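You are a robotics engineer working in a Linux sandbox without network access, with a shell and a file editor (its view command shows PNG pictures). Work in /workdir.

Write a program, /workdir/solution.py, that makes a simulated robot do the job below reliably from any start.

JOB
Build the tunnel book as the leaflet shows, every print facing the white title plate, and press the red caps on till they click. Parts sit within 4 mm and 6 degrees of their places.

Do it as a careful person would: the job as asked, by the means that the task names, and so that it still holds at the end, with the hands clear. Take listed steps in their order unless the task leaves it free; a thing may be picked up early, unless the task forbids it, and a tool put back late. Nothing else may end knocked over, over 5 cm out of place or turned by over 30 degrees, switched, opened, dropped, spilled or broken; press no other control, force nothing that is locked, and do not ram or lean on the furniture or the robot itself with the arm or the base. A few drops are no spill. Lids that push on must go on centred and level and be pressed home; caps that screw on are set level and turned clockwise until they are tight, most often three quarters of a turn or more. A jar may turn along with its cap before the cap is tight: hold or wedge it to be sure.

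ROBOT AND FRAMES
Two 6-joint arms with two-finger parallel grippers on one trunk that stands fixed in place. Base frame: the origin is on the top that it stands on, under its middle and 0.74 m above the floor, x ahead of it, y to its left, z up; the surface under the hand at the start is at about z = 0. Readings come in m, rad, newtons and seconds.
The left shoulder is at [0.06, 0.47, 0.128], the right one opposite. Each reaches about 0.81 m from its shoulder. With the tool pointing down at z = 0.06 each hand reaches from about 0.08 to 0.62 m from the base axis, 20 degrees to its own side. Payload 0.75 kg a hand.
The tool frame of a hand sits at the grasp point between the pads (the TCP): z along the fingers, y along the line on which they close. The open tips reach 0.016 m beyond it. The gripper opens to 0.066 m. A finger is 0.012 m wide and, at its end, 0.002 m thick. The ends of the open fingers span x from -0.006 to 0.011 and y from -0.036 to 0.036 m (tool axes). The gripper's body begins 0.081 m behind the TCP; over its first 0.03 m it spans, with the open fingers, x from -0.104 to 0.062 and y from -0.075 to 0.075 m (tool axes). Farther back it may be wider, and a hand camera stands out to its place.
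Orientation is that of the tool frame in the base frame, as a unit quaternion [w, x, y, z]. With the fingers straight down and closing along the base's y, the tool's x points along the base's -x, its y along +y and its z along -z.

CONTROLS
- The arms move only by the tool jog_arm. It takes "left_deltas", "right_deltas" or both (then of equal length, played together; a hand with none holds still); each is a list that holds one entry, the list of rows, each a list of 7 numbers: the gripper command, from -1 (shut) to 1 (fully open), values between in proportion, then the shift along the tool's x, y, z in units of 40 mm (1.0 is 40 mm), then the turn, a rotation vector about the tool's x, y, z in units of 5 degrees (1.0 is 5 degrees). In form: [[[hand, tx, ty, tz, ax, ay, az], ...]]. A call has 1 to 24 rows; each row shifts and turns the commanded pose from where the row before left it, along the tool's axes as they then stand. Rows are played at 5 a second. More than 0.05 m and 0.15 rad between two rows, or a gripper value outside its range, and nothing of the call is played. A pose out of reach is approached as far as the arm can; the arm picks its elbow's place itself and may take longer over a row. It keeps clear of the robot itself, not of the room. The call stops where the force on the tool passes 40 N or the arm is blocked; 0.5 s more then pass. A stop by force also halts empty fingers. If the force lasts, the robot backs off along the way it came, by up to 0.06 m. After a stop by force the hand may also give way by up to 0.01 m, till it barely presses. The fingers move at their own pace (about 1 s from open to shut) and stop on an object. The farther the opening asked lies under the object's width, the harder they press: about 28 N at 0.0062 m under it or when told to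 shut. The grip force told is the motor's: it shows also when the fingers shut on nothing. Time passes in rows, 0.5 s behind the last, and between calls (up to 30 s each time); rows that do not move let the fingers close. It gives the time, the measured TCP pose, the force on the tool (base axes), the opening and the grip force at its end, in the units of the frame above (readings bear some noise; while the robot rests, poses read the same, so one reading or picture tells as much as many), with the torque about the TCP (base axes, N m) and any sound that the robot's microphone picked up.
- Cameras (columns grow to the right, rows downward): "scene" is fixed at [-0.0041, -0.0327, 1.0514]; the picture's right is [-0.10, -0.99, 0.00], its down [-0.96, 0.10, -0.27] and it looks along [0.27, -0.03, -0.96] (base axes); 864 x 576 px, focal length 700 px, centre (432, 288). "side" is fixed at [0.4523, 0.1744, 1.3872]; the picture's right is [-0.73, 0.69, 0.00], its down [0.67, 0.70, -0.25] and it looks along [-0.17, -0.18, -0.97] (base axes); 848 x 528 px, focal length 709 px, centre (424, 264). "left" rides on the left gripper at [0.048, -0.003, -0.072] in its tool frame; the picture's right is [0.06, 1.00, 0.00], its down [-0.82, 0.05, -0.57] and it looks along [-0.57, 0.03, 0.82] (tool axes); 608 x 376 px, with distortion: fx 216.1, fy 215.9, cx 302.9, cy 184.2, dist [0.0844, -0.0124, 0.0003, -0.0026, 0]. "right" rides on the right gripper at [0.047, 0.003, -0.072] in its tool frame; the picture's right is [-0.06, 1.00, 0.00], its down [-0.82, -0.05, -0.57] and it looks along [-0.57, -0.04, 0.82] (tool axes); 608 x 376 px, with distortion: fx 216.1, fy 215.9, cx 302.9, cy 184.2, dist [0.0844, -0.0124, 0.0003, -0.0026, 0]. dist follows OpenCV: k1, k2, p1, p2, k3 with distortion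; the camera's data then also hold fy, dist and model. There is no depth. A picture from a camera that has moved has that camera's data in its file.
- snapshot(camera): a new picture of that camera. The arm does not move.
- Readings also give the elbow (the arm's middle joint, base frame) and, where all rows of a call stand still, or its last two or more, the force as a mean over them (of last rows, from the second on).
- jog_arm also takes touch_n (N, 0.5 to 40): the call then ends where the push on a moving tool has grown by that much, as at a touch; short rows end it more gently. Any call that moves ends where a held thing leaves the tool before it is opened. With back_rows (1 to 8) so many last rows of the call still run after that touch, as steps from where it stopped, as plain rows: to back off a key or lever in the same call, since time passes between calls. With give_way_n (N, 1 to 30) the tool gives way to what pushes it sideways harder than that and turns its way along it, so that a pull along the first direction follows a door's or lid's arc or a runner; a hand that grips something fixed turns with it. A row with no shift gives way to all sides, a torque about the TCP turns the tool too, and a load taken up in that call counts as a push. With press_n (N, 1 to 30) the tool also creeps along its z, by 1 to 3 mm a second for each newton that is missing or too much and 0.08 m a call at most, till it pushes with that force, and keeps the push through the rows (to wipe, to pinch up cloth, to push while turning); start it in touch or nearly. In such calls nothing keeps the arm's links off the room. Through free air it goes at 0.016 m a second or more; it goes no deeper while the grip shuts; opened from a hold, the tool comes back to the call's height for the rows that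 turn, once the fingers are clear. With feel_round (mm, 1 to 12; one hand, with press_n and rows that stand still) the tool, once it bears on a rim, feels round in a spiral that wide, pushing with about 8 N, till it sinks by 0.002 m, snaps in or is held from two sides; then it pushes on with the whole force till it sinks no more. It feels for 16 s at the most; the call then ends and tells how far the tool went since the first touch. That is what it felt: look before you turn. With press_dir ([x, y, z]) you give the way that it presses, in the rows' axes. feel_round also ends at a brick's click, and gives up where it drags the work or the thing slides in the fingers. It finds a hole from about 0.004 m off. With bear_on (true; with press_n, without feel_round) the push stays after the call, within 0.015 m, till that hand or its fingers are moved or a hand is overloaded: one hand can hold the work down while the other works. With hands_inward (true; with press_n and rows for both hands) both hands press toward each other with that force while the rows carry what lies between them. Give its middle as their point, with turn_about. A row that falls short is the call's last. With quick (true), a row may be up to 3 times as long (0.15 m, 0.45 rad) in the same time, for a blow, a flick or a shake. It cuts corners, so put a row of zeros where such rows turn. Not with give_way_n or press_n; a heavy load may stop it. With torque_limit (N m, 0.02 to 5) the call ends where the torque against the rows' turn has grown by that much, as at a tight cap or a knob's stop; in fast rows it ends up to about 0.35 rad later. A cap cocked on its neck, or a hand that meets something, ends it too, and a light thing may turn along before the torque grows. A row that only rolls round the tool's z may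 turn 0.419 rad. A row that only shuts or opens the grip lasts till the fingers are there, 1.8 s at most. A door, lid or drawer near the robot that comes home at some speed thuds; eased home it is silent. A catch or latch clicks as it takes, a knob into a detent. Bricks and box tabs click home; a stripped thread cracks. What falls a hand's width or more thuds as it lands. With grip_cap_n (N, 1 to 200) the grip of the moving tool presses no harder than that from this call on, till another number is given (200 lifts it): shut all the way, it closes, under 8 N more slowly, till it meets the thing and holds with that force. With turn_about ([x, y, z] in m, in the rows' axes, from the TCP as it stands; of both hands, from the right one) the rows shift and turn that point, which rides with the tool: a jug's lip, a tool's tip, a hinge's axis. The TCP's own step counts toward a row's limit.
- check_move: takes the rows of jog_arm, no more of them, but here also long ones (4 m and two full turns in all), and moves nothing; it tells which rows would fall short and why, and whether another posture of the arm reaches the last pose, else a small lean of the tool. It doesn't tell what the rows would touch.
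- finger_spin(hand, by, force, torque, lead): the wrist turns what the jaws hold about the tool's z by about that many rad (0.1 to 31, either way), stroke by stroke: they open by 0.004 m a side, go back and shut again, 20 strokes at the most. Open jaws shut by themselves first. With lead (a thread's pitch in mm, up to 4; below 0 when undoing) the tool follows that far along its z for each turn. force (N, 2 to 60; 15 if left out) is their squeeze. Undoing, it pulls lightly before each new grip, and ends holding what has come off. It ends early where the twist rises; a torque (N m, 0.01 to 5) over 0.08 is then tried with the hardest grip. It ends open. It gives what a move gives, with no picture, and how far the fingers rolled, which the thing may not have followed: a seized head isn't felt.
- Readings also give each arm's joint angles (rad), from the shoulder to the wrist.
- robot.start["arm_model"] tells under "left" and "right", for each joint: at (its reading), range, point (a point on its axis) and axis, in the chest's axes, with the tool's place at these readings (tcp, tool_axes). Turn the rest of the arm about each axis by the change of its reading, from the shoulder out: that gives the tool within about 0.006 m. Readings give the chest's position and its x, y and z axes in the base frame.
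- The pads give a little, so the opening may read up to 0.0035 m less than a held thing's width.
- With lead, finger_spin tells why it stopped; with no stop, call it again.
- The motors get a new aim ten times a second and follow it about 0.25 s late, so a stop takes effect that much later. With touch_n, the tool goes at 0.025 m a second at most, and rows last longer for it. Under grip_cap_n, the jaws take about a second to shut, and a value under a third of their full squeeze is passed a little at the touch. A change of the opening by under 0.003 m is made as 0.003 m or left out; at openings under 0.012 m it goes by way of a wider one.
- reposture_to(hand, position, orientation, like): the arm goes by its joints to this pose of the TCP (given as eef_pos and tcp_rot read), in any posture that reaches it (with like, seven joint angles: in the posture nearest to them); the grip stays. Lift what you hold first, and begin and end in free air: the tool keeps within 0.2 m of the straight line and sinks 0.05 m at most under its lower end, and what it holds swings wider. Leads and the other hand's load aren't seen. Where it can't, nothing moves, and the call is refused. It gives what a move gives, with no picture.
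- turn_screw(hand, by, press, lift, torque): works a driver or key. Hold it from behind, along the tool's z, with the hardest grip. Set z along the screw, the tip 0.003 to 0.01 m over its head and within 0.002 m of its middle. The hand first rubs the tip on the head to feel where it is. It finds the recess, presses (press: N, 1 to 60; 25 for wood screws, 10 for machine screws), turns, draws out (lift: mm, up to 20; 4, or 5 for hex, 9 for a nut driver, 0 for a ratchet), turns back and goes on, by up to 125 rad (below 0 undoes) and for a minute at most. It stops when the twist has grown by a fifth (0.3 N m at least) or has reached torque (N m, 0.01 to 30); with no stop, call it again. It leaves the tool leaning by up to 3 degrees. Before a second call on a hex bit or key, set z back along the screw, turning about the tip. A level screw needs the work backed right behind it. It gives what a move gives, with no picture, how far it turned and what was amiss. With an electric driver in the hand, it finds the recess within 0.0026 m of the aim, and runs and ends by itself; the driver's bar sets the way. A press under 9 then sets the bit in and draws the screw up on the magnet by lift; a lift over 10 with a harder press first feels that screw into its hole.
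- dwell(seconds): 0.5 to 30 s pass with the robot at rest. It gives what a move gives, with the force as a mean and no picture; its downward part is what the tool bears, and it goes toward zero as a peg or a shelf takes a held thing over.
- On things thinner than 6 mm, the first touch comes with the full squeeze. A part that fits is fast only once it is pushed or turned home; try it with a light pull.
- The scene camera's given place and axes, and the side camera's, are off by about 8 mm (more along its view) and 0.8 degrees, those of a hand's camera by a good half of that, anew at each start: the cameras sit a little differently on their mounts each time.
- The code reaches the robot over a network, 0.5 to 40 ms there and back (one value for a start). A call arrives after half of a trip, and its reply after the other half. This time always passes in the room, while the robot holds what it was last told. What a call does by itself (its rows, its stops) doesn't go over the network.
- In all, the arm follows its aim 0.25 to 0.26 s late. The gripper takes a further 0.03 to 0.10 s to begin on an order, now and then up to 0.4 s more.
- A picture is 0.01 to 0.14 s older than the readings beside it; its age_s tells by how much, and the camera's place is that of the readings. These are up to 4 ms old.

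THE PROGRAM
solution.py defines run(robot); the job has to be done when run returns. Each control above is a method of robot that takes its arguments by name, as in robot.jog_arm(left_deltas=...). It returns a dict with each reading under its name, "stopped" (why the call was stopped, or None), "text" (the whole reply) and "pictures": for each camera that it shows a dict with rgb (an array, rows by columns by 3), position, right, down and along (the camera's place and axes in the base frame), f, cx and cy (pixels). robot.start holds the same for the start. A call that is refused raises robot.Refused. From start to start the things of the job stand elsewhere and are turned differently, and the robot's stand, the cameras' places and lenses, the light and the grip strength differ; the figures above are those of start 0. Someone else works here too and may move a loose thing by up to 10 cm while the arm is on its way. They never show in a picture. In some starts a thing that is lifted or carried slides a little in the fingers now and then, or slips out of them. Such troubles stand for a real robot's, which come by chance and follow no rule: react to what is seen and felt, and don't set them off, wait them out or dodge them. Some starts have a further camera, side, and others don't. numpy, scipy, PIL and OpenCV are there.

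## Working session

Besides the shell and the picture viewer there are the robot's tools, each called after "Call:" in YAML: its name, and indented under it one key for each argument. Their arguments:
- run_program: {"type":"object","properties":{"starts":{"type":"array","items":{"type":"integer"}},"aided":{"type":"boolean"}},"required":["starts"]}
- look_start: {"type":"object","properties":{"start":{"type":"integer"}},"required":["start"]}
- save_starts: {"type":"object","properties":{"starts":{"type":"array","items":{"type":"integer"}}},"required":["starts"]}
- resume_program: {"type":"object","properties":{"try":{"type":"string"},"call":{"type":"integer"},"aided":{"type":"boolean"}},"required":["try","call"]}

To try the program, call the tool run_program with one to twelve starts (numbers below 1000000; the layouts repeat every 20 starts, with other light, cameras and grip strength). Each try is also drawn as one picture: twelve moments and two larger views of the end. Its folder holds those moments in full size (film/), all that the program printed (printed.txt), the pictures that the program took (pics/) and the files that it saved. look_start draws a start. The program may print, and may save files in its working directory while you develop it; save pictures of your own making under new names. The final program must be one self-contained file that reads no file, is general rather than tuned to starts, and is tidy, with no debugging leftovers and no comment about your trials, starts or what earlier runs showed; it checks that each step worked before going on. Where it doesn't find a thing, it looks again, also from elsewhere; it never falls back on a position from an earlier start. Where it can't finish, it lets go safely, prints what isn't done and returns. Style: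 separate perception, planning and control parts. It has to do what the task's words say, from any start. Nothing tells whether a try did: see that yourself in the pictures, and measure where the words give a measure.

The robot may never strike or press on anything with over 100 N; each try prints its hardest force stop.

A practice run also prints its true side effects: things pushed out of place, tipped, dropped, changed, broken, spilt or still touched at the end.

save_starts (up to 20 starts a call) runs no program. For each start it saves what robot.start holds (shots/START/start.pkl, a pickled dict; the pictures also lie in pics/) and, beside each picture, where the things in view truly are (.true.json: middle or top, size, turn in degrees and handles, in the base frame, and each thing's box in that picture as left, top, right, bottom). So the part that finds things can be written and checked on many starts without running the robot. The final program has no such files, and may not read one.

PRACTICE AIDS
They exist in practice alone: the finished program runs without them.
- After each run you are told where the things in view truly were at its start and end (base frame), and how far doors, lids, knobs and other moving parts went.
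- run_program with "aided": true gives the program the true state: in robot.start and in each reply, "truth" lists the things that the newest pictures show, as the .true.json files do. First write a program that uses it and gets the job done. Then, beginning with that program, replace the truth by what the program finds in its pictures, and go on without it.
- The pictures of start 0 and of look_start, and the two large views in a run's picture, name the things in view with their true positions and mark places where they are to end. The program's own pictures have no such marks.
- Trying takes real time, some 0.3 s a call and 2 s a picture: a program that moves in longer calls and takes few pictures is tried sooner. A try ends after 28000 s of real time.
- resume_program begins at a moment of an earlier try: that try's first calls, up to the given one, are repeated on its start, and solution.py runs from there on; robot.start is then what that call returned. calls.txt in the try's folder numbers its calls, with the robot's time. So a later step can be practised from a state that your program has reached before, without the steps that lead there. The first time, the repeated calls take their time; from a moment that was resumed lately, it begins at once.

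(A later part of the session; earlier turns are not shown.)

```bash
cd /workdir && cat src/f_job.py
```

```text
# ======================================================================================
# The job
# ======================================================================================

class Workshop:
    """Both arms in the room: getting about, calibrating and finding things."""

    CALIBRATION_TOUR = [((0.0, 0.03, 0.2), 90, 35), ((0.06, 0.06, 0.18), 70, 40), ((-0.05, 0.0, 0.18), 100, 45),
                        ((-0.03, 0.1, 0.19), 120, 15), ((-0.03, 0.08, 0.17), 170, 5), ((-0.01, 0.09, 0.17), 200, 10),
                        ((0.0, 0.1, 0.17), 230, 10), ((0.03, 0.2, 0.2), 100, 35), ((-0.04, 0.15, 0.2), 60, 50)]
    SURVEYS = [[(-0.03, -0.45), (-0.03, -0.30), (-0.03, -0.14)], [(0.12, -0.36), (0.12, -0.16), (-0.14, -0.10)],
               [(0.10, 0.22), (-0.12, 0.26)], [(0.16, -0.42), (-0.14, -0.34)]]
    COUNTS = {"pillar": 4, "rail": 2, "cap": 4}

    def __init__(self, robot):
        self.left, self.right = Arm(robot, "left"), Arm(robot, "right")
        self.world = World([self.left, self.right])

    def sided(self, arm, place, azimuth=90, lean=35):
        """A tool pose that is given for the left arm, mirrored for the right one."""
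        sign = 1 if arm is self.left else -1
        return Pose(np.multiply(place, (1, sign, 1)), leaning(-sign * azimuth, lean))

    def way(self, arm, goal):
        q = arm.calibration.solve(goal)
        room = Room(arm.calibration, arm.shape(), self.world.around(arm))
        return room.path(arm.q, q) if q is not None and room.clearance(q) > 0.001 else None

    def go(self, arm, goal):
        """Move to a pose by a free way; the other arm makes room if it has to."""
        path = self.way(arm, goal)
        if not path and self.park(self.world.other(arm)):
            path = self.way(arm, goal)
        dbg('  go', arm.side, goal.p * 1e3, path and len(path))
        arm.follow(path)

    def park(self, arm):
        """Take an arm out of the other's way; tells whether it had to move."""
        home = self.sided(arm, (-0.03, 0.33, 0.24), 90, 20)
        away = np.linalg.norm(arm.tool.p - home.p) > 0.02
        if away:
            arm.follow(self.way(arm, home))
        return away

    def openings(self):
        """The base's empty slots and holes."""
        return self.world.empty("card", SLOT_X), self.world.empty("pillar", HOLES)

    def screens(self, arm, *without):
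        """What may hide things from an arm's camera."""
        loads = [moved(each.tool @ each.held, box_between(*BLOCKS[each.load.kind]))
                 for each in self.world.arms if each.load and each.load not in without]
        return self.world.around(arm, *without) + loads

    def locate(self, arm, view=None):
        """Take a picture and improve the arm's calibration by the fixtures in it; gives the view, or None."""
        view, calibration = view or arm.look(), arm.calibration
        view.pose = calibration.camera(arm.q)
        doubt, boxes = calibration.camera_doubt(arm.q), self.screens(arm)
        slots, holes = self.openings()
        blur = np.sqrt(np.trace(doubt[:3, :3])) / 0.25 * view.focal[0]
        reaches = [reach for reach in (10, 7, 5, 3, 2) if reach < 3 + 4 * blur]
        fit_camera(view, lambda eye: fixture_outline(eye, (), holes), boxes, np.linalg.inv(doubt), reaches)
        fit = fit_camera(view, lambda eye: fixture_outline(eye, slots, holes), boxes, trust(0.005, 0.03), (2, 1.5, 1.5))
        dbg('  locate', arm.side, fit.agreeing, fit.tried, calibration.camera(arm.q).step_to(fit.pose) * 1e3)
        keep(view)
        if fit.agreeing < max(50, 0.55 * fit.tried):
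            return None
        calibration.add(arm.q, fit)
        return view

    def spread_arms(self):
        for arm in self.world.arms:
            arm.synchronise()
            arm.slide(Pose(self.sided(arm, (0.27, 0.33, 0.25)).p, arm.tool.R))

    def calibrate(self, arm):
        """Find the kit from above, then tour round it to learn the arm's errors."""
        for place in ((0.32, 0.06, 0.25), (0.29, 0.11, 0.28), (0.34, 0.12, 0.24)):
            arm.calibration.restart(Pose())
            arm.follow(joint_line(arm.q, arm.calibration.solve(self.sided(arm, place, 100, 35))))
            view = arm.look()
            kit = search_kit(view)
            for each in (arm, self.world.other(arm)):
                if not each.calibration.sightings:
                    each.calibration.restart(kit)
            if self.locate(arm, view):
                break
        else:
            raise Trouble("the kit wasn't found")
        for stop in self.CALIBRATION_TOUR:
            tool = self.sided(arm, *stop)
            if ease(arm, tool, OPEN, self.world.around(arm), 0) > 0.3 and abs(arm.calibration.solve(tool)[5] - arm.q[5]) < 2.8:
                self.go(arm, tool)
                self.locate(arm)
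        if len(arm.calibration.sightings) < 5:
            raise Trouble(f"the {arm.side} arm couldn't be calibrated")
        self.park(arm)

    def name_cards(self):
        """Tell the cards in the rack by the colours of their prints."""
        readings = []
        for place, azimuth, lean in (((-0.12, 0.23, 0.19), 180, 0), ((-0.14, 0.25, 0.21), 170, 5), ((-0.13, 0.2, 0.18), 190, 0)):
            self.go(self.left, Pose(place, leaning(azimuth, lean)))
            view = self.left.look()
            readings.append(read_prints(self.locate(self.left, view) or view, self.screens(self.left)))
            dbg('prints', readings[-1][0], readings[-1][1])
            if readings[-1][1] < 0.25:
                break
        slots, _ = min(readings, key=lambda reading: reading[1])
        for name, slot in zip(PRINTS, slots):
            self.world.of_kind("card", False)[slot].name = name

    def missing(self, kind):
        return self.COUNTS[kind] - sum(part.kind == kind for part in self.world.parts)

    def survey(self, stops):
        """Look down from those stops that their arms can reach; gives the views, each with what may hide things in it."""
        views = []
        for arm, x, y in stops:
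            tool = Pose((x, y, 0.25), self.sided(arm, Z).R)
            if ease(arm, tool, OPEN, self.world.standing(arm), 0) > 0:
                self.park(self.world.other(arm))
                arm.set_opening(OPEN)
                self.go(arm, tool)
                view = arm.look()
                if not self.locate(arm, view):
                    view.pose = arm.calibration.camera(arm.q)
                views.append((view, self.screens(arm)))
        return views

    def find_loose_parts(self):
        """Look over board and table until all pillars, rails and caps are known, and first where one was lost."""
        views, rounds = [], [[(self.world.nearest_arm(stop), *stop) for stop in stops] for stops in self.SURVEYS]
        for x, y, _ in self.world.losses:
            rounds.insert(0, [(arm, x + ahead, y + back) for arm, back in ((self.left, 0.05), (self.right, -0.05))
                              for ahead in (0.09, 0, -0.09)])
        for stops in rounds:
            if not any(map(self.missing, self.COUNTS)):
                break
            views += self.survey(stops)
            checkpoint(f'v{ncall()}', (self, views))
            for kind in filter(self.missing, self.COUNTS):
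                traces = self.traces(kind, views)
                for _ in range(self.missing(kind) + 1):
                    rough = self.missing(kind) and traces.find()
                    if rough:
                        self.inspect(traces, rough)
        if any(map(self.missing, self.COUNTS)):
            raise Trouble(f"a {next(filter(self.missing, self.COUNTS))} wasn't found")
        self.world.losses = []

    def traces(self, kind, views=()):
        return Traces(kind, [part.pose for part in self.world.parts if part.kind == kind], views)

    def inspect(self, traces, rough):
        """Look closely at a place where a loose part seems to be, and take note of it if it's there."""
        part, eyes = Part(traces.kind, rough), []
        yaw = np.degrees(np.arctan2(rough.R[1, 0], rough.R[0, 0]))
        azimuths = yaw + np.array([90, -90, 60, -60, 120, -120]) if part.kind == "rail" else range(0, 360, 30)
        self.world.parts.insert(0, part)
        for arm in sorted(self.world.arms * 2, key=lambda arm: np.linalg.norm(arm.tool.p - rough.p)):
            tools = viewpoints(arm, part, azimuths, self.world.standing(arm, part))
            tool = next((tool for tool in tools if all(np.linalg.norm(tool.p - eye) > 0.04 for eye in eyes)), None)
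            if not tool or len(eyes) == 2:
                continue
            eyes.append(tool.p)
            arm.set_opening(OPEN)
            self.go(arm, tool)
            view, boxes = arm.look(), self.screens(arm, part)
            traces.add(view, boxes)
            for guess in (part.pose, traces.refine(part.pose)[1])[len(traces.maps) > 1:]:
                fit = see_rail(view, guess, boxes) if part.kind == "rail" else see_round_part(view, part.kind, guess, boxes)
                dbg('inspect', part.kind, guess.p * 1e3, '->', fit.pose.p * 1e3, fit.pose.R[:, 2], fit.agreeing, fit.tried)
                keep(view, part=fit.pose, kind=part.kind)
                if convincing(fit, 0.75 - 0.07 * len(eyes)) and not traces.knows(fit.pose):
                    part.pose = fit.pose
                    traces.account_for(fit.pose)
                    return
        self.world.parts.remove(part)
        traces.strike_out(rough)


class Handler(Workshop):
    """Takes parts, sees how they sit in the hand, and moves the loose ones to where they can be fitted from."""

    RISE = 0.04

    def __init__(self, robot):
        super().__init__(robot)
        self.errand = None

    def grip(self, arm, part, grasp):
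        """Look for a part at its place, and shut the fingers on it; at the low rail, their tips go down to the ground."""
        arm.set_opening(OPENINGS[part.kind])
        self.go(arm, (part.pose @ grasp).shifted(RISES[part.kind] * upward(part.pose @ grasp)))
        if part.kind != "card":
            view = arm.look()
            fit = see_again(view, part.kind, part.pose, self.screens(arm, part))
            dbg('  before', part.name, fit.agreeing, fit.tried, part.pose.step_to(fit.pose) * 1e3)
            keep(view, part=fit.pose, kind=part.kind)
            if convincing(fit):
                part.pose = fit.pose
            elif not convincing(fit, 0.45):
                self.world.parts.remove(part)
                raise Trouble(f"a {part.kind} isn't where it was")
        tool, tip = part.pose @ grasp, [Z * TIP]
        above = tool.shifted(0.6 * self.RISE * upward(tool))
        arm.slide(above)
        arm.settle(above, tip, 0.0015)
        arm.slide(tool, 0.008, False)
        arm.settle(tool, tip, 0.001, 3)
        if arm.tool.p[2] > tool.p[2] + 0.003:
            arm.slide(tool.shifted(self.RISE * Z), free=False)
            raise Trouble(f"the fingers met something at a {part.kind}")
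        if part.kind == "rail":
            arm.slide(tool.shifted(-0.0035 * part.pose.R[:, 2]), 0.002, False)
        arm.set_opening(0)
        dbg('  gripped', arm.opening * 1e3)
        if not arm.holds(part.kind):
            arm.set_opening(OPENINGS[part.kind])
            arm.slide(tool.shifted(self.RISE * Z), free=False)
            raise Trouble(f"a {part.kind} wasn't gripped")
        arm.load, arm.work, arm.held = part, part, squared(arm.tool.inverse() @ part.pose)

    def take(self, arm, part, grasp):
        """Grip a part and lift it clear."""
        self.grip(arm, part, grasp)
        arm.slide(arm.tool.shifted(0.024 * Z), 0.008, False)
        arm.slide((part.pose @ grasp).shifted(self.RISE * Z))
        arm.check_load()

    def leave(self, arm, pose, opening=None):
        """Let go of the load, which then rests at a pose, and rise from it."""
        part, tool = arm.load, arm.tool
        arm.check_load()
        arm.load, part.pose = None, pose
        arm.set_opening(opening or OPENINGS[part.kind])
        arm.slide(tool.shifted(RISES[part.kind] * Z), 0.012, False)

    def weigh(self, arm, views=None, ground=None):
        """See how the load sits in the hand; gives its pose."""
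        arm.check_load()
        views = views or [arm.look()]
        fit = see_in_hand(views, arm.tool, arm.load.kind, arm.held, self.world.standing(arm), ground)
        dbg('  in hand', fit.agreeing, fit.tried, (arm.tool @ arm.held).step_to(fit.pose) * 1e3, 'at', fit.pose.p * 1e3)
        keep(views[-1], part=fit.pose, kind=arm.load.kind, tool=arm.tool)
        if convincing(fit, 0.7 if ground else 0.5):
            arm.held = arm.tool.inverse() @ fit.pose
        return arm.tool @ arm.held

    def fetch(self, transfer):
        """Get hold of a transfer's part; gives the arm and the pose to which the part is to go."""
        if not transfer.arm.load:
            self.park(self.world.other(transfer.arm))
            self.errand, transfer.part.pose = transfer, transfer.source
            try:
                self.take(transfer.arm, transfer.part, transfer.grasp)
            except Trouble:
                self.world.setbacks.append((transfer.arm, transfer.source @ transfer.grasp))
                raise
        return transfer.arm, transfer.place

    def put_down(self, arm, *preferred):
        """Put the load down, at a preferred place if the hand can get there, and see how it has come to rest."""
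        part = arm.load
        self.weigh(arm)
        place = part.kind in self.COUNTS and Mover(self.world, part).deposit(arm, preferred) or part.pose
        clear = 0.008 + max(0, level_under(place.p) - place.p[2])
        self.go(arm, place.shifted(self.RISE * Z) @ arm.held.inverse())
        self.weigh(arm)
        arm.slide(place.shifted(clear * Z) @ arm.held.inverse(), 0.012)
        arm.settle(place.shifted(clear * Z) @ arm.held.inverse(), [arm.held.p], 0.0015)
        arm.guide([place.shifted(height * Z) for height in np.arange(0, clear - 0.002, 0.004)[::-1]])
        self.leave(arm, place)
        view = arm.look()
        fit = see_again(view, part.kind, place, self.screens(arm, part))
        dbg('  put', part.name, fit.agreeing, fit.tried, place.step_to(fit.pose) * 1e3)
        keep(view, part=fit.pose, kind=part.kind)
        if convincing(fit, 0.8) and place.R[2, 2] > 0.999:
            part.pose = fit.pose
        elif part.kind in self.COUNTS:
            self.world.parts.remove(part)
            self.inspect(self.traces(part.kind), place)

    def shift(self, transfer):
        """Move a loose part to another place; tells whether there was one to move."""
        if transfer:
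            dbg('shift', transfer.arm.side, transfer.part.kind, transfer.source.p * 1e3, transfer.place.p * 1e3, transfer.place.R[:, 2], transfer.ease)
            self.put_down(*self.fetch(transfer))
        return bool(transfer)

    def draw_out(self, mover):
        """Draw a part that can't be gripped where it lies a little way off, with a fingertip; tells whether it could be reached."""
< truncated lines 297-367 >
...pend((arm, self.errand.place @ self.errand.grasp))
                self.put_down(arm)


class Builder(Handler):
    """Builds the book, step by step."""

    CARD_GRASP = Pose((0, 0, 0.101), leaning(-90, 37))
    CARD_WATCH = Pose((-0.14, -0.12, 0.09), leaning(220, -15))
    ATTEMPTS = 8

    def __init__(self, robot):
        super().__init__(robot)
        self.finished = 0

    def steps(self):
        steps = [("spreading the arms", self.spread_arms),
                 ("calibrating the left arm", partial(self.calibrate, self.left)),
                 ("reading the cards", self.name_cards),
                 ("parking", partial(self.park, self.left)),
                 ("calibrating the right arm", partial(self.calibrate, self.right)),
                 ("finding rails and caps", self.find_loose_parts),
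                 ("laying out rails and caps", self.lay_out)]
        steps += [(f"the {name} card", partial(self.insert_card, name, x)) for name, x in zip(PRINTS, SLOT_X)]
        for kind, count, fit in (("pillar", 4, self.insert_pillar), ("rail", 2, self.fit_rail), ("cap", 4, self.fit_cap)):
            steps += [(f"{kind} {k}", partial(self.fit_up_to, kind, k, fit)) for k in range(1, count + 1)]
        return steps + [("clearing the hands", self.clear_hands)]

    def build(self):
        steps = self.steps()
        for label, step in steps[self.finished:STOP]:
            trouble = self.attempt(step, label)
            if trouble:
                print(f"Stopped: {trouble}. Not done: " + ", ".join(label for label, _ in steps[self.finished:]))
                self.attempt(self.clear_hands)
                return
            self.finished += 1
            checkpoint(self.finished, self)

    def attempt(self, step, label=''):
        """Try a step until it works; gives the last trouble if it doesn't."""
        self.world.setbacks = []
        for count in range(self.ATTEMPTS):
            try:
                dbg('STEP', self.finished, label, count)
                self.recover(afresh=count % 3 == 0)
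                step()
                return None
            except Trouble as trouble:
                dbg('TROUBLE', trouble)
                checkpoint(f't{ncall()}', self)
                last = trouble
        return last

    def fit_up_to(self, kind, count, fit):
        if len(self.world.of_kind(kind, True)) < count:
            fit()
        self.press_caps()

    def clear_hands(self):
        for arm in self.world.arms:
            if arm.load:
                self.put_down(arm)
        for arm in self.world.arms:
            self.park(arm)

    def confirm(self, arm, part, observer=None):
        """See that the part which an arm has let go sits in its seat; if it doesn't, take it again or seek it anew."""
        view, boxes = (observer or arm).look(), self.screens(observer or arm, part)
        if part.kind in SOLIDS:
            fit = see_again(view, part.kind, part.pose, boxes)
        else:
            fit = see_standing(view, part.pose, OUTLINES[part.kind], boxes)
        dbg('  confirm', part.name, fit.agreeing, fit.tried, part.pose.step_to(fit.pose) * 1e3, part.snapped)
        keep(view, part=fit.pose, kind=part.kind)
        part.built = part.snapped or convincing(fit, 0.5) and (np.abs(part.pose.inverse()(fit.pose.p)) < (0.008, 0.0045, 0.004)).all()
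        if convincing(fit) and (part.kind == "cap" or not part.built):
            part.pose = fit.pose
        if not part.built:
            if part.kind == "cap":
                self.world.lose(part)
            else:
                self.take(arm, part, arm.held.inverse())
            raise Trouble(f"a {part.kind} doesn't sit in its seat")

    def back_out(self, arm, trouble):
        arm.slide(arm.tool.shifted(0.025 * Z), 0.007, False)
        raise Trouble(trouble)

    # ---------------------------------------------------------------- cards and pillars

    def sight(self, arm, observer):
        """See the card in the hand and the base below it with both cameras; gives the base's pose as the arm has to take it."""
        views = [each.look() for each in (arm, observer)]
        base, seen = (see_base(view, *self.openings(), self.screens(each)) for view, each in zip(views, (arm, observer)))
        dbg('  base', Pose().step_to(base) * 1e3, Pose().step_to(seen) * 1e3)
        views[1].pose = base @ seen.inverse() @ views[1].pose
        arm.blank_fingers(views[1])
        self.weigh(arm, views)
        return base

    def insert_card(self, name, x):
        arm, observer = self.left, self.right
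        card = next((part for part in self.world.parts if part.name == name), None)
        if not card:
            raise Trouble(f"the {name} card has slipped out of the hand")
        if np.linalg.norm(observer.tool.p - self.CARD_WATCH.p) > 0.01:
            observer.set_opening(OPEN)
            self.go(observer, self.CARD_WATCH)
        if not arm.load:
            self.take(arm, card, self.CARD_GRASP)
        self.leave(arm, self.lower_card(arm, observer, x))
        self.confirm(arm, card, observer)

    def lower_card(self, arm, observer, x, error=np.zeros(3)):
        """A low corner taps its way into the slot and is drawn to its end; then the card is levelled and lowered."""
        slot, foot = Pose(X * x), np.array([Y, -Y]) * CARD_HALF[1]

        def at(short, depth, tilt, aside=0):
            corner = np.array([aside, 1000 * SLOT_HALF[1] - short, 1000 * BASE_Z - depth]) / 1000 + error
            return slot @ Pose(corner, turn(-X * np.radians(tilt))) @ Pose(foot[1])

        def corners_in_slot():
            return 1000 * ((slot.inverse() @ arm.tool @ arm.held)(foot) - BASE_Z * Z)

        def note(label):
            dbg('  ' + label, (corners_in_slot() - np.array([Y, -Y]) * 55.6).ravel())

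        self.go(arm, at(5, -20, 9.5, 3.5) @ arm.held.inverse())
        slot = self.sight(arm, observer) @ slot
        for reach in (3.5, 6):
            arm.slide(at(5, -12, 9.5, reach) @ arm.held.inverse(), 0.006)
            arm.settle(at(5, -12, 9.5, reach) @ arm.held.inverse(), arm.held(foot), (0.001, 0.0015, 0.003))
            if arm.tap(arm.held(foot[0]), slot(BASE_Z * Z)[2], -X * reach / 500):
                break
        else:
            raise Trouble("a card didn't find its slot")
        note('peck')
        (aside, along, low), (_, _, high) = corners_in_slot() - 1000 * error
        short, tilt = 1000 * SLOT_HALF[1] - along, np.degrees((high - low) / (2000 * CARD_HALF[1]))
        arm.guide([at(short, depth, tilt, aside) for depth in (6, 7, 8)])
        note('deeper')
        if corners_in_slot()[0, 2] > -5.6:
            self.back_out(arm, "a card didn't find its slot")
        arm.guide([at(*stage, aside) for stage in np.linspace((short, 8, tilt), (-2, 10, tilt), 7)[1:]])
        note('dragged')
        arm.guide([at(*stage, aside) for stage in np.linspace((-2, 10, tilt), (-4, 12, 1), 7)[1:]] + [at(-1, 12.5, 0, aside)])
        note('level')
        self.sight(arm, observer)
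        note('seen')
        if corners_in_slot()[:, 2].max() > -3.5:
            self.back_out(arm, "a card didn't enter its slot")
        arm.guide([at(0.6, depth, 0) for depth in (13.5, 14.5, 15.5)])
        arm.work_in(at(0.6, 15.5, 0) @ arm.held.inverse(), (0.001, 0.0015, 0.002))
        note('down')
        return slot.shifted(SEAT_Z * Z)

    def insert_pillar(self):
        """The tilted foot is dragged until its rim drops into the hole; then the pillar is set upright and lowered."""
        arm, place = self.fetch(self.next_transfer("pillar"))
        pillar, hole = arm.load, np.r_[place.p[:2], BASE_Z]
        way = drag_direction(arm, place, np.radians(12), self.world.around(arm))
        inward = 0.0007 * unit((arm.shoulder - hole) * (1, 1, 0))

        def at(beyond, depth, tilt):
            rim = hole + inward * (tilt > 0) + way * (PILLAR_RADIUS + beyond / 1000) - Z * depth / 1000
            return Pose(rim, turn(np.cross(Z, way) * np.radians(tilt))) @ Pose(-PILLAR_RADIUS * way, place.R)

        def depth():
            return BASE_Z - (arm.tool @ arm.held).p[2]

        self.sound(arm, Pose(hole + 0.008 * np.sign(hole[1]) * Y, place.R))
        arm.slide(at(-2, -11, 12) @ arm.held.inverse(), 0.012)
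        hole = see_hole(arm.look(), hole, self.screens(arm))
        arm.slide(at(-3, -2.5, 12) @ arm.held.inverse(), 0.004)
        arm.settle(at(-3, -2.5, 12) @ arm.held.inverse(), [arm.held.p], (0.001, 0.001, 0.002))
        arm.guide([at(-3, down, 12) for down in (0, 2, 3.5)])
        arm.swing(arm.held.p, 0.008 * way)
        dbg('  dragged', way, ((arm.tool @ arm.held).p - hole) * 1e3)
        arm.guide([at(*stage) for stage in ((4, 5.5, 10), (3.5, 7, 7), (2.5, 8.5, 4), (1.5, 10, 2), (0.5, 11, 0))])
        dbg('  upright', ((arm.tool @ arm.held).p - hole) * 1e3)
        if depth() > 0.0035:
            arm.guide([at(0, down, 0) for down in np.linspace(min(15, 1000 * depth()), 17.5, 4)[1:]])
            dbg('  lowered', ((arm.tool @ arm.held).p - hole) * 1e3)
        if depth() < 0.011:
            arm.guide([at(0, down, 0) for down in np.linspace(1000 * depth(), -10, 5)[1:]])
            raise Trouble("a pillar didn't enter its hole")
        self.leave(arm, at(0, 1000 * (BASE_Z - SEAT_Z), 0), 0.026)
        self.confirm(arm, pillar)

    def sound(self, arm, stand):
        """Stand the load on the base for a moment, to see exactly where its foot is in the hand."""
        self.go(arm, stand.shifted(0.025 * Z) @ arm.held.inverse())
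        self.weigh(arm)
        arm.slide(stand.shifted(0.012 * Z) @ arm.held.inverse(), 0.006)
        arm.settle(stand.shifted(0.012 * Z) @ arm.held.inverse(), [arm.held.p], (0.0015, 0.0015, 0.003))
        if arm.touch_down(arm.held.p, stand.p[2]):
            self.weigh(arm, ground=stand.p[2])
        arm.slide(arm.tool.shifted(0.012 * Z), 0.006, False)

    # ---------------------------------------------------------------- rails and caps

    def sight_pin(self, transfer, near, offset):
        """Hover so that the pin near a place shows beside a transfer's part, at an offset in its axes; gives the pin's tip."""
        arm, bare = transfer.arm, transfer.part.kind == "rail"
        pillar = min(self.world.of_kind("pillar", True), key=lambda pillar: np.linalg.norm((pillar.pose.p - near)[:2]))
        for choice in hovers(arm, pillar.pose(Z * PIN_TOP), transfer.place.R, offset):
            grasp = arm.held.inverse() if arm.load else transfer.grasp
            path = next(filter(None, (self.way(arm, hover @ grasp) for hover in choice)), None)
            if not path:
                continue
            arm.follow(path)
            view = arm.look()
            if arm.load:
                view.blank_out([self.weigh(arm, [view])(SOLIDS[arm.load.kind])], 2)
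            boxes = self.screens(arm, pillar, arm.load, *self.world.of_kind("rail", True))
            fit = see_pin(view, pillar.pose, pillar_outline if bare else pin_outline, boxes)
            dbg('  pin', fit.agreeing, fit.tried, (fit.pose(Z * PIN_TOP) - pillar.pose(Z * PIN_TOP)) * 1e3, fit.pose(Z * PIN_TOP) * 1e3)
            keep(view, part=fit.pose, kind='pillar')
            if convincing(fit, 0.6 if bare else 0.38):
                pillar.pose = fit.pose
                break
        else:
            if arm.load and not self.world.setbacks:
                raise Trouble("a pin wasn't seen")
        return pillar.pose(Z * PIN_TOP)

    def fit_rail(self):
        """The hand looks at both pins of its side, fetches the rail and lowers it level over them."""
        transfer, holes = self.next_transfer("rail"), np.array([-X, X]) * RAIL_HOLE_X
        arm, rail, place = transfer.arm, transfer.part, transfer.place
        self.park(self.world.other(arm))
        if not arm.load:
            arm.set_opening(OPEN)
        offset = (0.02, 0.032 * np.sign(place.R[1, 1] * place.p[1]), -0.03)
        pins = np.array([self.sight_pin(transfer, hole, offset) for hole in place(holes)])
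        self.fetch(transfer)
        along = unit((pins[1] - pins[0]) * (1, 1, 0))
        seat = Pose((*pins.mean(0)[:2], RAIL_Z), np.c_[along, np.cross(Z, along), Z])
        self.go(arm, seat.shifted(0.035 * Z) @ arm.held.inverse())
        self.weigh(arm)
        arm.slide(seat.shifted(0.022 * Z) @ arm.held.inverse(), 0.008)
        arm.settle(seat.shifted(0.022 * Z) @ arm.held.inverse(), arm.held(holes), (0.0008, 0.0008, 0.002))
        for heights, highest in (((0.0195, 0.017, 0.015, 0.013, 0.011), 0.015), ((0.007, 0.004, 0.002), 0.012)):
            arm.guide([seat.shifted(height * Z) for height in heights])
            ends = self.weigh(arm)(holes)
            dbg('  ends', (ends - seat(holes)).ravel() * 1e3)
            if ends[:, 2].max() > RAIL_Z + highest:
                self.back_out(arm, "a rail didn't go over its pins")
        self.leave(arm, seat)
        self.confirm(arm, rail)

    def fit_cap(self):
        """The cap is set over the tip of its pin."""
        arm, place = self.fetch(self.next_transfer("cap"))
        self.sound(arm, place.shifted(-0.024 * np.sign(place.p[0]) * X))
        cap, pin = arm.load, self.sight_pin(self.errand, place.p, (0.025, 0, -0.022))
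        seat = Pose((*pin[:2], CAP_Z), place.R)
        arm.slide(seat.shifted(0.022 * Z) @ arm.held.inverse(), 0.012)
        arm.slide(seat.shifted(0.012 * Z) @ arm.held.inverse(), 0.01)
        arm.settle(seat.shifted(0.012 * Z) @ arm.held.inverse(), [arm.held.p], (0.0006, 0.0006, 0.002), 8)
        arm.guide([seat.shifted(height * Z) for height in (0.0095, 0.0075, 0.006, 0.0045, 0.003)])
        dbg('  cap at', ((arm.tool @ arm.held).p - seat.p) * 1e3, cap.snapped)
        if (arm.tool @ arm.held).p[2] > CAP_Z + 0.0054 and not cap.snapped:
            self.back_out(arm, "a cap didn't go over its pin")
        cap.built = True
        self.leave(arm, seat)
        self.confirm(arm, cap)

    def press_caps(self):
        """Each cap is pressed home with the fingertips; one that snapped while it was held may have been lifted again."""
        for cap in self.world.of_kind("cap", True):
            if cap.snapped and cap.pressed:
                continue
            arm = self.world.nearest_arm(cap.pose.p)
            bearers = [cap] + self.world.of_kind("pillar", True)
            _, tool = fingertip(arm, np.r_[cap.pose(Z * CAP_WALL)[:2], CAP_Z + CAP_HEIGHT + 0.002], self.world.standing(arm, *bearers))
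            self.go(arm, tool.shifted(0.025 * Z))
            arm.set_opening(NEARLY_SHUT)
            arm.slide(tool.shifted(0.005 * Z), 0.008)
            arm.settle(tool.shifted(0.005 * Z), [Z * TIP], (0.0008, 0.0008, 0.002))
            arm.press(cap, tool)
            arm.slide(tool.shifted(0.025 * Z), 0.008, False)
            arm.set_opening(OPENINGS["cap"])
            self.confirm(arm, cap)
            if not cap.snapped:
                raise Trouble("a cap didn't click")


def run(robot):
    builder = restore() if RESUME else Builder(robot)
    builder.build()
```

```bash
cd /workdir && sed -n 294,372p src/f_job.py
```

```text
    def draw_out(self, mover):
        """Draw a part that can't be gripped where it lies a little way off, with a fingertip; tells whether it could be reached."""
        pull, part = mover.pull(), mover.part
        if pull:
            arm, tool, way = pull
            dbg('pull', arm.side, part.kind, tool.p * 1e3, way * 1e3)
            arm.set_opening(NEARLY_SHUT)
            self.go(arm, tool.shifted(0.025 * Z))
            arm.slide(tool.shifted(0.008 * Z), 0.008)
            arm.settle(tool.shifted(0.008 * Z), [Z * TIP], 0.0015)
            for goal in (tool.shifted(-0.003 * Z), tool.shifted(way - 0.003 * Z), tool.shifted(way + 0.025 * Z)):
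                arm.slide(goal, 0.004, False)
            self.world.parts.remove(part)
            self.inspect(self.traces(part.kind), part.pose.shifted(0.7 * way))
        return bool(pull)

    def seats(self, kind):
        """The free seats for pillars, rails or caps, the left ones first."""
        if kind == "rail":
            seats = [Pose((0, y, RAIL_Z)) for _, y in HOLES[::2]]
        else:
            seats = [Pose((*hole, CAP_Z if kind == "cap" else SEAT_Z)) for hole in HOLES]
        taken = [part.pose.p for part in self.world.of_kind(kind, True)]
        return [seat for seat in seats if all(np.linalg.norm(seat.p - p) > 0.02 for p in taken)]

    def allot(self, kind, extra=()):
        """Share the loose parts out among the free seats: for each seat its part's mover, and the transfer if there is one."""
        self.find_loose_parts()
        movers, seats = [Mover(self.world, part) for part in self.world.of_kind(kind, False)], self.seats(kind)
        if kind == "pillar":
            movers, seats = movers[:1], seats[:1]
        table = [[mover.direct(mover.part.pose, seat, extra) for mover in movers] for seat in seats]
        eases = np.array([[min(transfer.ease, Mover.GOOD) if transfer else -1 for transfer in row] for row in table])
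        dbg('allot', kind, eases.ravel() * 100)
        return [(seats[i], movers[j], table[i][j]) for i, j in zip(*linear_sum_assignment(-eases))]

    def improve(self, mover, seat, transfer):
        """Bring a loose part to a better place for its seat; tells whether anything could be done."""
        return self.shift(mover.relay(seat)) or not transfer and self.draw_out(mover)

    def lay_out(self):
        """Put those parts on the table in front that couldn't be fitted from where they lie once the book stands."""
        for kind in ("rail", "cap"):
            for _ in range(self.COUNTS[kind] + 4):
                if not any(self.improve(mover, seat, transfer) for seat, mover, transfer in self.allot(kind, [FINISHED_BOOK])
                           if not transfer or transfer.ease < 0.5):
                    break

    def next_transfer(self, kind):
        """The transfer of the next pillar, rail or cap to its seat; the part is first moved if it has to be."""
        for _ in range(4):
            if any(arm.load for arm in self.world.arms):
                return self.errand
            seat, mover, transfer = self.allot(kind)[0]
            if transfer:
                return transfer
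            if not self.improve(mover, seat, transfer):
                break
        raise Trouble(f"no {kind} can be brought to its seat")

    def recover(self, afresh):
        """Put the hands in order after a trouble. A part on its way to its seat is kept, unless it's to be taken afresh."""
        for arm in self.world.arms:
            part = arm.load
            if part and not arm.holds(part.kind):
                dbg('LOST', part.name, arm.opening)
                arm.load, part.pose = None, arm.tool @ arm.held
                self.world.lose(part)
            elif part and (part.built or part.snapped):
                part.built = True
                self.leave(arm, arm.tool @ arm.held)
            elif part and part.kind != "card" and (afresh or part.kind == "cap" or self.errand.place.p[2] < SEAT_Z):
                self.world.setbacks.append((arm, self.errand.place @ self.errand.grasp))
                self.put_down(arm)


class Builder(Handler):
    """Builds the book, step by step."""
```

```bash
cd /workdir && cat src/c_parts.py
```

```text
# --------------------------------------------------------------------------------------
# The parts' outlines, each in its own frame
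# --------------------------------------------------------------------------------------

PIN = revolved([(PIN_RADIUS, PILLAR_HEIGHT), (PIN_RADIUS, PIN_TOP - 0.003), (PIN_TIP_RADIUS, PIN_TOP)])
CAP = revolved([(CAP_RADIUS, 0)] + [(CAP_RADIUS * np.cos(a), CAP_WALL + (CAP_HEIGHT - CAP_WALL) * np.sin(a))
                                    for a in np.radians([0, 20, 40, 60, 80])])
FLOORS = [box_between(*block) for block in (TABLE, BOARD)]
PLAY_IN_HAND = {"card": (0.0003, 0.002, 0.1, 0.002), "pillar": (0.0006, 0.05, 0.1, 0.01),
                "rail": (0.0006, 0.02, 0.1, 0.01), "cap": (0.0006, 0.02, 0.05, 0.01)}
SOLIDS = {"rail": corners(*BLOCKS["rail"]), "cap": CAP}


def card_outline(eye):
    parts = [silhouette(corners(*BLOCKS["card"]), eye, 70, ANY)]
    if abs(eye[0]) < 0.01:
        ends = [np.array([0, s * CARD_HALF[1], CARD_HEIGHT]) for s in (-1, 1)]
        parts += [line(end - 0.0005 * X, end + 0.0005 * X, 3, Y, ANY) for end in ends]
    return join(parts)


def pillar_outline(eye):
    bearing, distance = np.arctan2(eye[1], eye[0]), np.hypot(eye[0], eye[1])
    parts = [arc(Z * PILLAR_HEIGHT, PILLAR_RADIUS, 24, -1, ANY, bearing, 1.5 * np.pi), silhouette(PIN, eye, 24, WARMTH)]
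    if distance > 1.2 * PILLAR_RADIUS:
        parts.append(cylinder_sides(PILLAR_RADIUS, 0, PILLAR_HEIGHT, eye, 36, ANY))
        parts.append(arc(np.zeros(3), PILLAR_RADIUS, 20, -1, ANY, bearing, 2 * np.arccos(PILLAR_RADIUS / distance)))
    return join(parts)


def pin_outline(eye):
    """A pin that stands out of the rail: warmer than the rail and less blue, as is its hole, with a tip that catches the light."""
    pin = np.maximum(PIN, (-1, -1, PILLAR_HEIGHT + RAIL_HEIGHT - 0.002))
    shade = silhouette(np.r_[pin, revolved([(RAIL_HOLE_RADIUS, PILLAR_HEIGHT + RAIL_HEIGHT)])], eye, 20, BLUE)
    return join([silhouette(pin, eye, 20, WARMTH), shade._replace(sides=-shade.sides),
                 arc(Z * PIN_TOP, PIN_TIP_RADIUS, 16, -1, RED)])


def rail_outline(eye):
    holes = [arc(np.array([s * RAIL_HOLE_X, 0, RAIL_HEIGHT]), RAIL_HOLE_RADIUS, 12, 1, ANY) for s in (-1, 1)]
    ends = [np.array([s * RAIL_HALF[0], 0, RAIL_HEIGHT * (s * eye[0] < RAIL_HALF[0])]) for s in (-1, 1)]
    return join([silhouette(corners(*BLOCKS["rail"]), eye, 70, ANY)] + holes
                + [line(end - 0.013 * Y, end + 0.013 * Y, 6, X, ANY) for end in ends])


def cap_outline(eye):
    parts = [silhouette(CAP, eye, 48, REDNESS)]
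    if unit(eye)[2] < -0.35:
        parts.append(arc(np.zeros(3), CAP_BORE, 16, 1, RED))
    return join(parts)


def base_outline(eye, slots, holes):
    parts = [arc(np.r_[hole, BASE_Z], HOLE_RADIUS, 20, 1, WARMTH) for hole in holes]
    parts += [line((*a, BASE_Z), (*b, BASE_Z), 5, -normal, BLUE) for a, b, normal in rectangle_sides(*PLATE)]
    for x in slots:
        for s in (-1, 1):
            lip = np.array([x + s * SLOT_HALF[0], 0, BASE_Z - SLOT_CHAMFER])
            parts.append(line(lip - 0.052 * Y, lip + 0.052 * Y, 8, s * X, WARMTH))
    return join(parts)


OUTLINES = {"card": card_outline, "pillar": pillar_outline, "rail": rail_outline, "cap": cap_outline}


# --------------------------------------------------------------------------------------
# Finding the parts
# --------------------------------------------------------------------------------------

def merit(fit):
    return fit.agreeing - 0.4 * fit.tried


def backing(views, outline_from, pose):
    """How strong the edges are on which a thing's outline lies; this tells a card's edge from the lines of its print."""
    return sum(view.support(outline_from(pose.inverse()(view.pose.p)), pose.p[None], pose.R[None], 1.5)[0] for view in views)


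def convincing(fit, share=0.6):
    return fit.agreeing >= max(15, share * fit.tried)


def board_grey(view, boxes):
    """The colour of the grey board in a view, which tells the light and the camera's cast."""
    axes = np.linspace(BOARD[0][:2], BOARD[1][:2], 60)[1:-1].T
    points = np.stack(np.meshgrid(*axes, FLOOR_Z), -1).reshape(-1, 3)
    points = points[view.sees(points, boxes) & (gaps(points, boxes) > 0.004)]
    return np.median(view.colours(points), 0) if len(points) > 30 else np.full(3, view.smooth.mean())


def read_prints(view, boxes):
    """For each print, the rack's slot that holds it, and how far the worst colour is from its print."""
    patch = np.array([(-CARD_HALF[0], s * y, z) for s in (-1, 1)
                      for y in np.linspace(0.030, 0.048, 4) for z in np.linspace(0.085, 0.096, 4)])
    seen = np.array([np.median(view.colours(patch + (x, RACK_Y, FLOOR_Z)), 0) for x in RACK_X])
    ratios = np.log(np.maximum(seen, 1))[None] - np.log(board_grey(view, boxes) * list(PRINTS.values()))[:, None]
    ratios -= np.log(np.maximum(seen, 1)).mean() - np.log(board_grey(view, boxes) * list(PRINTS.values())).mean()
    distances = np.linalg.norm(ratios - 0.7 * ratios.mean(-1, keepdims=True), axis=-1)
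    prints, slots = linear_sum_assignment(distances ** 2)
    return slots, distances[prints, slots].max()


def coloured(view, kind, boxes):
    """Which pixels of a view have the colour of a kind of part."""
    grey = board_grey(view, boxes)
    red, green, blue = np.moveaxis(view.smooth * grey.mean() / grey, -1, 0)
    tint, warmth = np.array([red + blue - 2 * green, red - green]) / (red + green + blue + 30)
    low, high = {"pillar": (-1, 0.01), "rail": (0.01, 0.22), "cap": (0.22, 2)}[kind]
    return ((tint > low) & (tint < high) & (warmth > 0.025)).astype(np.uint8)


class Traces:
    """Where some views show the colour of a kind of part, with nothing known to account for it."""

    LOW, HIGH = (-0.3, -0.55, 0.005), (0.26, 0.42, 0.15)

    def __init__(self, kind, known, views=()):
        self.kind, self.known, self.maps = kind, list(known), []
        self.block = box_between(*BLOCKS[kind])
        counts = np.ceil(self.block.half / 0.009).astype(int) + 1
        self.points = np.stack(np.meshgrid(*map(np.linspace, -self.block.half, self.block.half, counts)), -1).reshape(-1, 3)
        self.points *= {"pillar": (0.55, 0.55, 0.85), "rail": (0.97, 0.85, 0.8), "cap": 0.55}[kind]
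        for view, boxes in views:
            self.add(view, boxes)

    def add(self, view, boxes):
        """Take in a view: each pixel speaks for or against the part, as far as the first thing that it shows."""
        mask = coloured(view, self.kind, boxes)
        size = int(5 * np.median(self.block.half) * view.focal[0] / view.pose.p[2])
        expanse = cv2.morphologyEx(mask, cv2.MORPH_OPEN, np.ones((size, size), np.uint8))
        rays = view.rays(np.moveaxis(np.indices(mask.shape)[::-1, 1::3, 1::3], 0, -1))
        hits = np.stack([np.min([entry(view.pose.p, rays, box) for box in group], 0) for group in (boxes, FLOORS)], -1)
        hits = np.minimum(hits * (rays @ view.pose.R[:, 2:]), 5).astype(np.float32)
        thing, floor = cv2.split(cv2.resize(hits, mask.shape[::-1], interpolation=cv2.INTER_NEAREST))
        away = cv2.distanceTransform(1 - mask, cv2.DIST_L2, 3)
        evidence = np.where(mask, (1 - expanse) * np.where(thing < floor, 0.5, 1), -np.minimum(away / 6, 1)).astype(np.float32)
        past_fingers = cv2.erode(view.range, np.ones((1, 25), np.uint8))
        self.maps.append((view, evidence, np.minimum(past_fingers, np.minimum(thing, floor) + 0.003)))
        self.strike_out(*self.known)

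    def knows(self, pose):
        return any(np.linalg.norm(pose(self.block.pose.p) - other(self.block.pose.p)) < 0.008 for other in self.known)

    def account_for(self, pose):
        self.known.append(pose)
        self.strike_out(pose)

    def strike_out(self, *poses):
        """Ignore what parts at these poses would explain."""
        for view, evidence, _ in self.maps:
            cover = np.ones_like(evidence)
            for solid in (pose(corners(*np.add(BLOCKS[self.kind], [[-0.003], [0.003]]))) for pose in poses):
                if view.depths(solid).min() > 0.01:
                    cv2.fillConvexPoly(cover, cv2.convexHull(view.project(solid).astype(np.int32)), 0)
            np.minimum(evidence, cover, out=evidence)

    def scores(self, middles, rotations, gravity=5):
        """In how many views the part shows at each of many poses, less those that deny it; low poses count more."""
        points = np.einsum("nij,pj->npi", rotations, self.points) + middles[:, None]
        heights = points[..., 2] - level_under(points)
        total = -gravity * (points[..., 2].max(1) + 10 * np.maximum(0, 0.002 - heights).mean(1))
        for view, evidence, far in self.maps:
            pixels, depths = view.project(points), view.depths(points)
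            shown = (depths > 0.02) & (depths < view.sample(far, pixels, cv2.INTER_NEAREST))
            total += (view.sample(evidence, pixels) * shown).mean(1)
        return total

    def refine(self, pose):
        """The best pose near a given one, with its score."""
        middle, rotation, chance = pose(self.block.pose.p), pose.R, np.random.default_rng(0)
        for scale in 0.85 ** np.arange(16):
            steps = np.r_[np.zeros((1, 6)), chance.normal(size=(300, 6)) * scale]
            middles, rotations = middle + 0.012 * steps[:, :3], Rotation.from_rotvec(0.2 * steps[:, 3:]).as_matrix() @ rotation
            scores = self.scores(middles, rotations)
            middle, rotation = middles[scores.argmax()], rotations[scores.argmax()]
        return scores.max(), Pose(middle, rotation) @ self.block.pose.inverse()

    def find(self):
        """The rough pose that explains most, however the part lies; or None."""
        chance, middles = np.random.default_rng(0), [np.zeros((0, 3))]
        for view, evidence, far in self.maps:
            pixels = np.argwhere((evidence > 0.5) & (far > 0.11))[:, ::-1]
            if len(pixels):
                heights = self.LOW[2] + (self.HIGH[2] - self.LOW[2]) * chance.random(8000) ** 2
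                pixels = chance.choice(pixels, len(heights))
                points = view.on_level(pixels, heights)
                middles.append(points[view.depths(points) < far[pixels[:, 1], pixels[:, 0]]])
        middles = np.concatenate(middles)
        middles = middles[((middles >= self.LOW) & (middles <= self.HIGH)).all(1)]
        if not len(middles):
            return None
        angles = chance.uniform(-1, 1, (len(middles), 2)) ** (1, 3) * (np.pi, np.pi / 2)
        angles[::2, 1] += np.pi / 2 * (self.kind == "pillar")
        rotations = Rotation.from_euler("ZY", angles).as_matrix()
        starts = [Pose(middles[k], rotations[k]) @ self.block.pose.inverse() for k in np.argsort(-self.scores(middles, rotations))[:5]]
        _, pose = max(map(self.refine, starts), key=lambda found: found[0])
        return pose if self.scores(pose([self.block.pose.p]), pose.R[None], 0) > 0.35 else None


def levels_near(place, reach):
    """The heights of table, board and fixtures within reach of a place."""
    return np.unique(level_under(place + reach * corners((-1, -1, 0), (1, 1, 0))))


def rail_rests(middle, along):
    """The ways a rail may rest at a place: flat, or tipped over an edge of the board."""
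    axes = turn(Z * np.arctan2(along[1], along[0]))
    rests = [Pose((*middle[:2], z), axes) for z in levels_near(middle, 0.015)]
    for (a, _, normal) in rectangle_sides(*BOARD):
        hinge, level = Pose((*a, FLOOR_Z)), Pose((*middle[:2], FLOOR_Z), axes)
        beyond = (level(SOLIDS["rail"]) - hinge.p) @ normal
        if beyond.mean() > -0.008 and beyond.min() < 0.005:
            for scale in (0.8, 1.0, 1.25):
                tip = np.arcsin(min(0.7, scale * FLOOR_Z / beyond.max()))
                rests.append(Pose(hinge.p, turn(np.cross(Z, normal) * tip)) @ hinge.inverse() @ level)
    return rests


def round_part(kind, middle, axis):
    """The pose of a pillar or cap with its middle at a place and its top along an axis; its y axis is level."""
    across = unit(np.cross(Z, axis)) if abs(axis[2]) < 0.999 else Y
    return Pose(middle - axis * BLOCKS[kind][1][2] / 2, nearest_rotation(np.c_[np.cross(across, axis), across, axis]))


def resting(kind, place, axis):
    """The pose of a pillar or cap that stands or lies on a place."""
    radius, _, height = BLOCKS[kind][1]
    return round_part(kind, place + Z * (radius if abs(axis[2]) < 0.9 else height / 2), axis)


def see_rail(view, rough, boxes):
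    """The pose of a loose rail in a close view: resting in a plain way if that fits nearly as well as any other."""
    def best(starts, prior):
        steps = sweep((0.008, 0.008, 0, 0, 0, 0.08), [0.002] * 3 + [0.02] * 3)
        return max((fit_thing([view], rail_outline, start, boxes, trust(*prior, pose.R), (5, 3, 2, 1.5))
                    for pose in starts for start in search_thing([view], rail_outline, pose, pose, steps, 2, 2.5)), key=merit)

    middle, along = rough(Z * RAIL_HEIGHT / 2), rough.R[:, 0]
    across = unit(np.cross(Z, along))
    rolled = [Pose(middle, np.c_[along, across, np.cross(along, across)] @ turn(X * roll)) @ Pose(-Z * RAIL_HEIGHT / 2)
              for roll in np.radians(np.arange(-90, 91, 30))]
    plain = best(rail_rests(middle, along), ((0.005, 0.005, 0.002), (0.06, 0.02, 0.1)))
    return plain if convincing(plain, 0.85) else max(plain, best(rolled, (0.01, 0.2)), key=lambda fit: merit(fit) + 5 * (fit is plain))


def see_round_part(view, kind, rough, boxes):
    """The pose of a loose pillar or cap in a close view: standing or lying if that fits, else leaning."""
    centre, outline_from = np.mean(BLOCKS[kind], 0), OUTLINES[kind]
    middle = rough(centre)
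    sight = (middle - view.pose.p) / (middle - view.pose.p)[2]

    def best(starts, prior):
        steps = level_sweep(0.004, 0.001) if kind == "cap" else sweep((0.014, 0.014, 0, 0, 0, 0.06), [0.002] * 3 + [0.03] * 3)
        starts = [search_thing([view], outline_from, pose, Pose(pose(centre)), steps, 1, 2.5)[0] for pose in starts]
        return max((fit_thing([view], outline_from, start, boxes, trust(*prior), (4, 3, 2, 1.5), start(centre))
                    for start in starts), key=merit)

    if kind == "cap":
        flat = [heading(azimuth) for azimuth in range(0, 360, 30)]
        slanted = [Z] + [unit(axis + rise * Z) for axis in flat for rise in (-1.2, -0.3, 0.3, 1.2)]
    else:
        slanted = [rough.R[:, 2], -rough.R[:, 2]]
        flat = [unit(axis * (1, 1, 0) + 1e-6 * X) for axis in slanted]
    levels = levels_near(middle, 0.008 if kind == "cap" else 0.02)
    rests = [resting(kind, np.r_[middle[:2], z], axis) for z in levels for axis in [Z, -Z] + flat]
    fit = best([rest.shifted(sight * (1, 1, 0) * np.clip((rest(centre) - middle)[2], -0.02, 0.02)) for rest in rests],
               ((0.003, 0.003, 0.0007), (0.01, 0.01, 0.3)))
    if not convincing(fit, 0.66):
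        fit = max(fit, best([round_part(kind, middle, axis) for axis in slanted], (0.003, 0.2)), key=merit)
    return fit._replace(pose=round_part(kind, fit.pose(centre), fit.pose.R[:, 2]))


def see_again(view, kind, pose, boxes):
    """The pose of a loose part that ought to lie within a few millimetres of where it was seen."""
    prior = trust((0.003, 0.003, 0.001), (0.01, 0.01, 0.02))
    starts = [pose] + search_thing([view], OUTLINES[kind], pose, Pose(pose.p), level_sweep(0.004, 0.001), 2)
    return max((fit_thing([view], OUTLINES[kind], start, boxes, prior, (4, 3, 2, 1.5)) for start in starts), key=merit)


def squared(held):
    """A pose in the hand, set midway between the pads and parallel to them."""
    across = held.R[:, np.abs(held.R[1]).argmax()]
    return Pose(held.p * (1, 0, 1), turn(np.cross(across * np.sign(across[1]), Y)) @ held.R)


def see_in_hand(views, tool, kind, held, boxes, ground=None):
    """Where a gripped part is: it may have slid along the pads and turned between them, and a round one may rock.

    One camera tells a small part's distance badly. So a cap keeps the distance that it had,
    unless the part stands on a ground of known height.
    """
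    outline_from, pinch, eye, foot = OUTLINES[kind], Pose(tool(Z * 0.008), tool.R), views[0].pose.p, tool(held.p)
    aside, rock, swivel, twist = PLAY_IN_HAND[kind]
    prior = trust((0.003, aside, 0.003), (rock, swivel, twist), tool.R)
    gauge, level = (Z, ground) if ground else (unit(foot - eye), foot @ unit(foot - eye))
    if ground or kind == "cap":
        rise = np.r_[gauge, np.cross(foot - pinch.p, gauge)] / 0.00005
        prior += np.outer(rise, rise)

    def fitted(start):
        if ground or kind == "cap":
            start = start.shifted((start.p - eye) * (level - start.p @ gauge) / ((start.p - eye) @ gauge))
        return fit_thing(views, outline_from, start, boxes, prior, (5, 3, 2, 1.5), pinch.p)

    fits = [fitted(tool @ held), fitted(tool @ squared(held))]
    if kind == "card" and foot[2] > BASE_Z:
        steps = sweep((0, 0.004, 0.009, 0.18, 0, 0), (1, 0.002, 0.001, 0.012, 1, 1)) - (0, 0, 0.007, 0, 0, 0)
        fits += map(fitted, search_thing(views, outline_from, tool @ squared(held), Pose(pinch.p), steps, 4, 2))
        return max(fits, key=lambda fit: merit(fit) + 60 * backing(views, outline_from, fit.pose))
    for scale, share in ((1, 0.85), (3, 0.7)):
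        if convincing(max(fits, key=merit), share):
            break
        steps = scatter((0.002 * scale, 0.0004, 0.002 * scale, rock, 0.4 * swivel * scale, 0), 4000 * scale)
        starts = search_thing(views, outline_from, tool @ squared(held), pinch, steps, 4, 2)
        fits += [fit for fit in map(fitted, starts) if convincing(fit, 0.5 + 0.06 * scale)]
    return max(fits, key=merit)


def see_base(view, slots, holes, boxes):
    """Where the base, which has some play in its fence, stands in a view."""
    prior = trust((0.0012, 0.0012, 0.0004), (0.002, 0.002, 0.006))
    fit = fit_thing([view], lambda eye: base_outline(eye, slots, holes), Pose(), boxes, prior, (4, 3, 2, 1.5))
    return fit.pose if convincing(fit) else Pose()


def see_standing(view, part, outline_from, boxes):
    """Where a part stands in a slot or hole, in which it may lean a little."""
    foot = Pose(part.p + 0.009 * Z)
    prior = trust((0.001, 0.001, 0.002), (0.02, 0.02, 0.01))
    steps = sweep((0, 0, 0, 0.05, 0.05, 0), [0.007] * 6)
    return max((fit_thing([view], outline_from, start, boxes, prior, (3, 2, 1.5), foot.p)
                for start in search_thing([view], outline_from, part, foot, steps, 2)), key=merit)


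def see_pin(view, pillar, outline_from, boxes):
    """How a pillar stands in its hole, chiefly by its pin."""
    foot, steps = Pose(pillar.p), sweep((0, 0, 0, 0.06, 0.06, 0), [0.006] * 6)
    prior = trust((0.0015, 0.0015, 0.0003), (0.02, 0.02, 0.001))
    return max((fit_thing([view], outline_from, start, boxes, prior, (3, 2, 1.5))
                for start in search_thing([view], outline_from, pillar, foot, steps, 3)), key=merit)


def see_hole(view, hole, boxes):
    """The middle of an empty hole in the base's top, which may lie a little off its place."""
    rim = arc(np.zeros(3), HOLE_RADIUS, 30, 1, WARMTH)
    start, = search_thing([view], lambda eye: rim, Pose(hole), Pose(hole), level_sweep(0.003, 0.001), 1)
    fit = fit_thing([view], lambda eye: rim, start, boxes, trust((0.002, 0.002, 0.0002), 0.001), (3, 2, 1.5))
    dbg('  hole', fit.agreeing, fit.tried, (fit.pose.p - hole) * 1e3)
    return fit.pose.p if convincing(fit, 0.45) else hole
```

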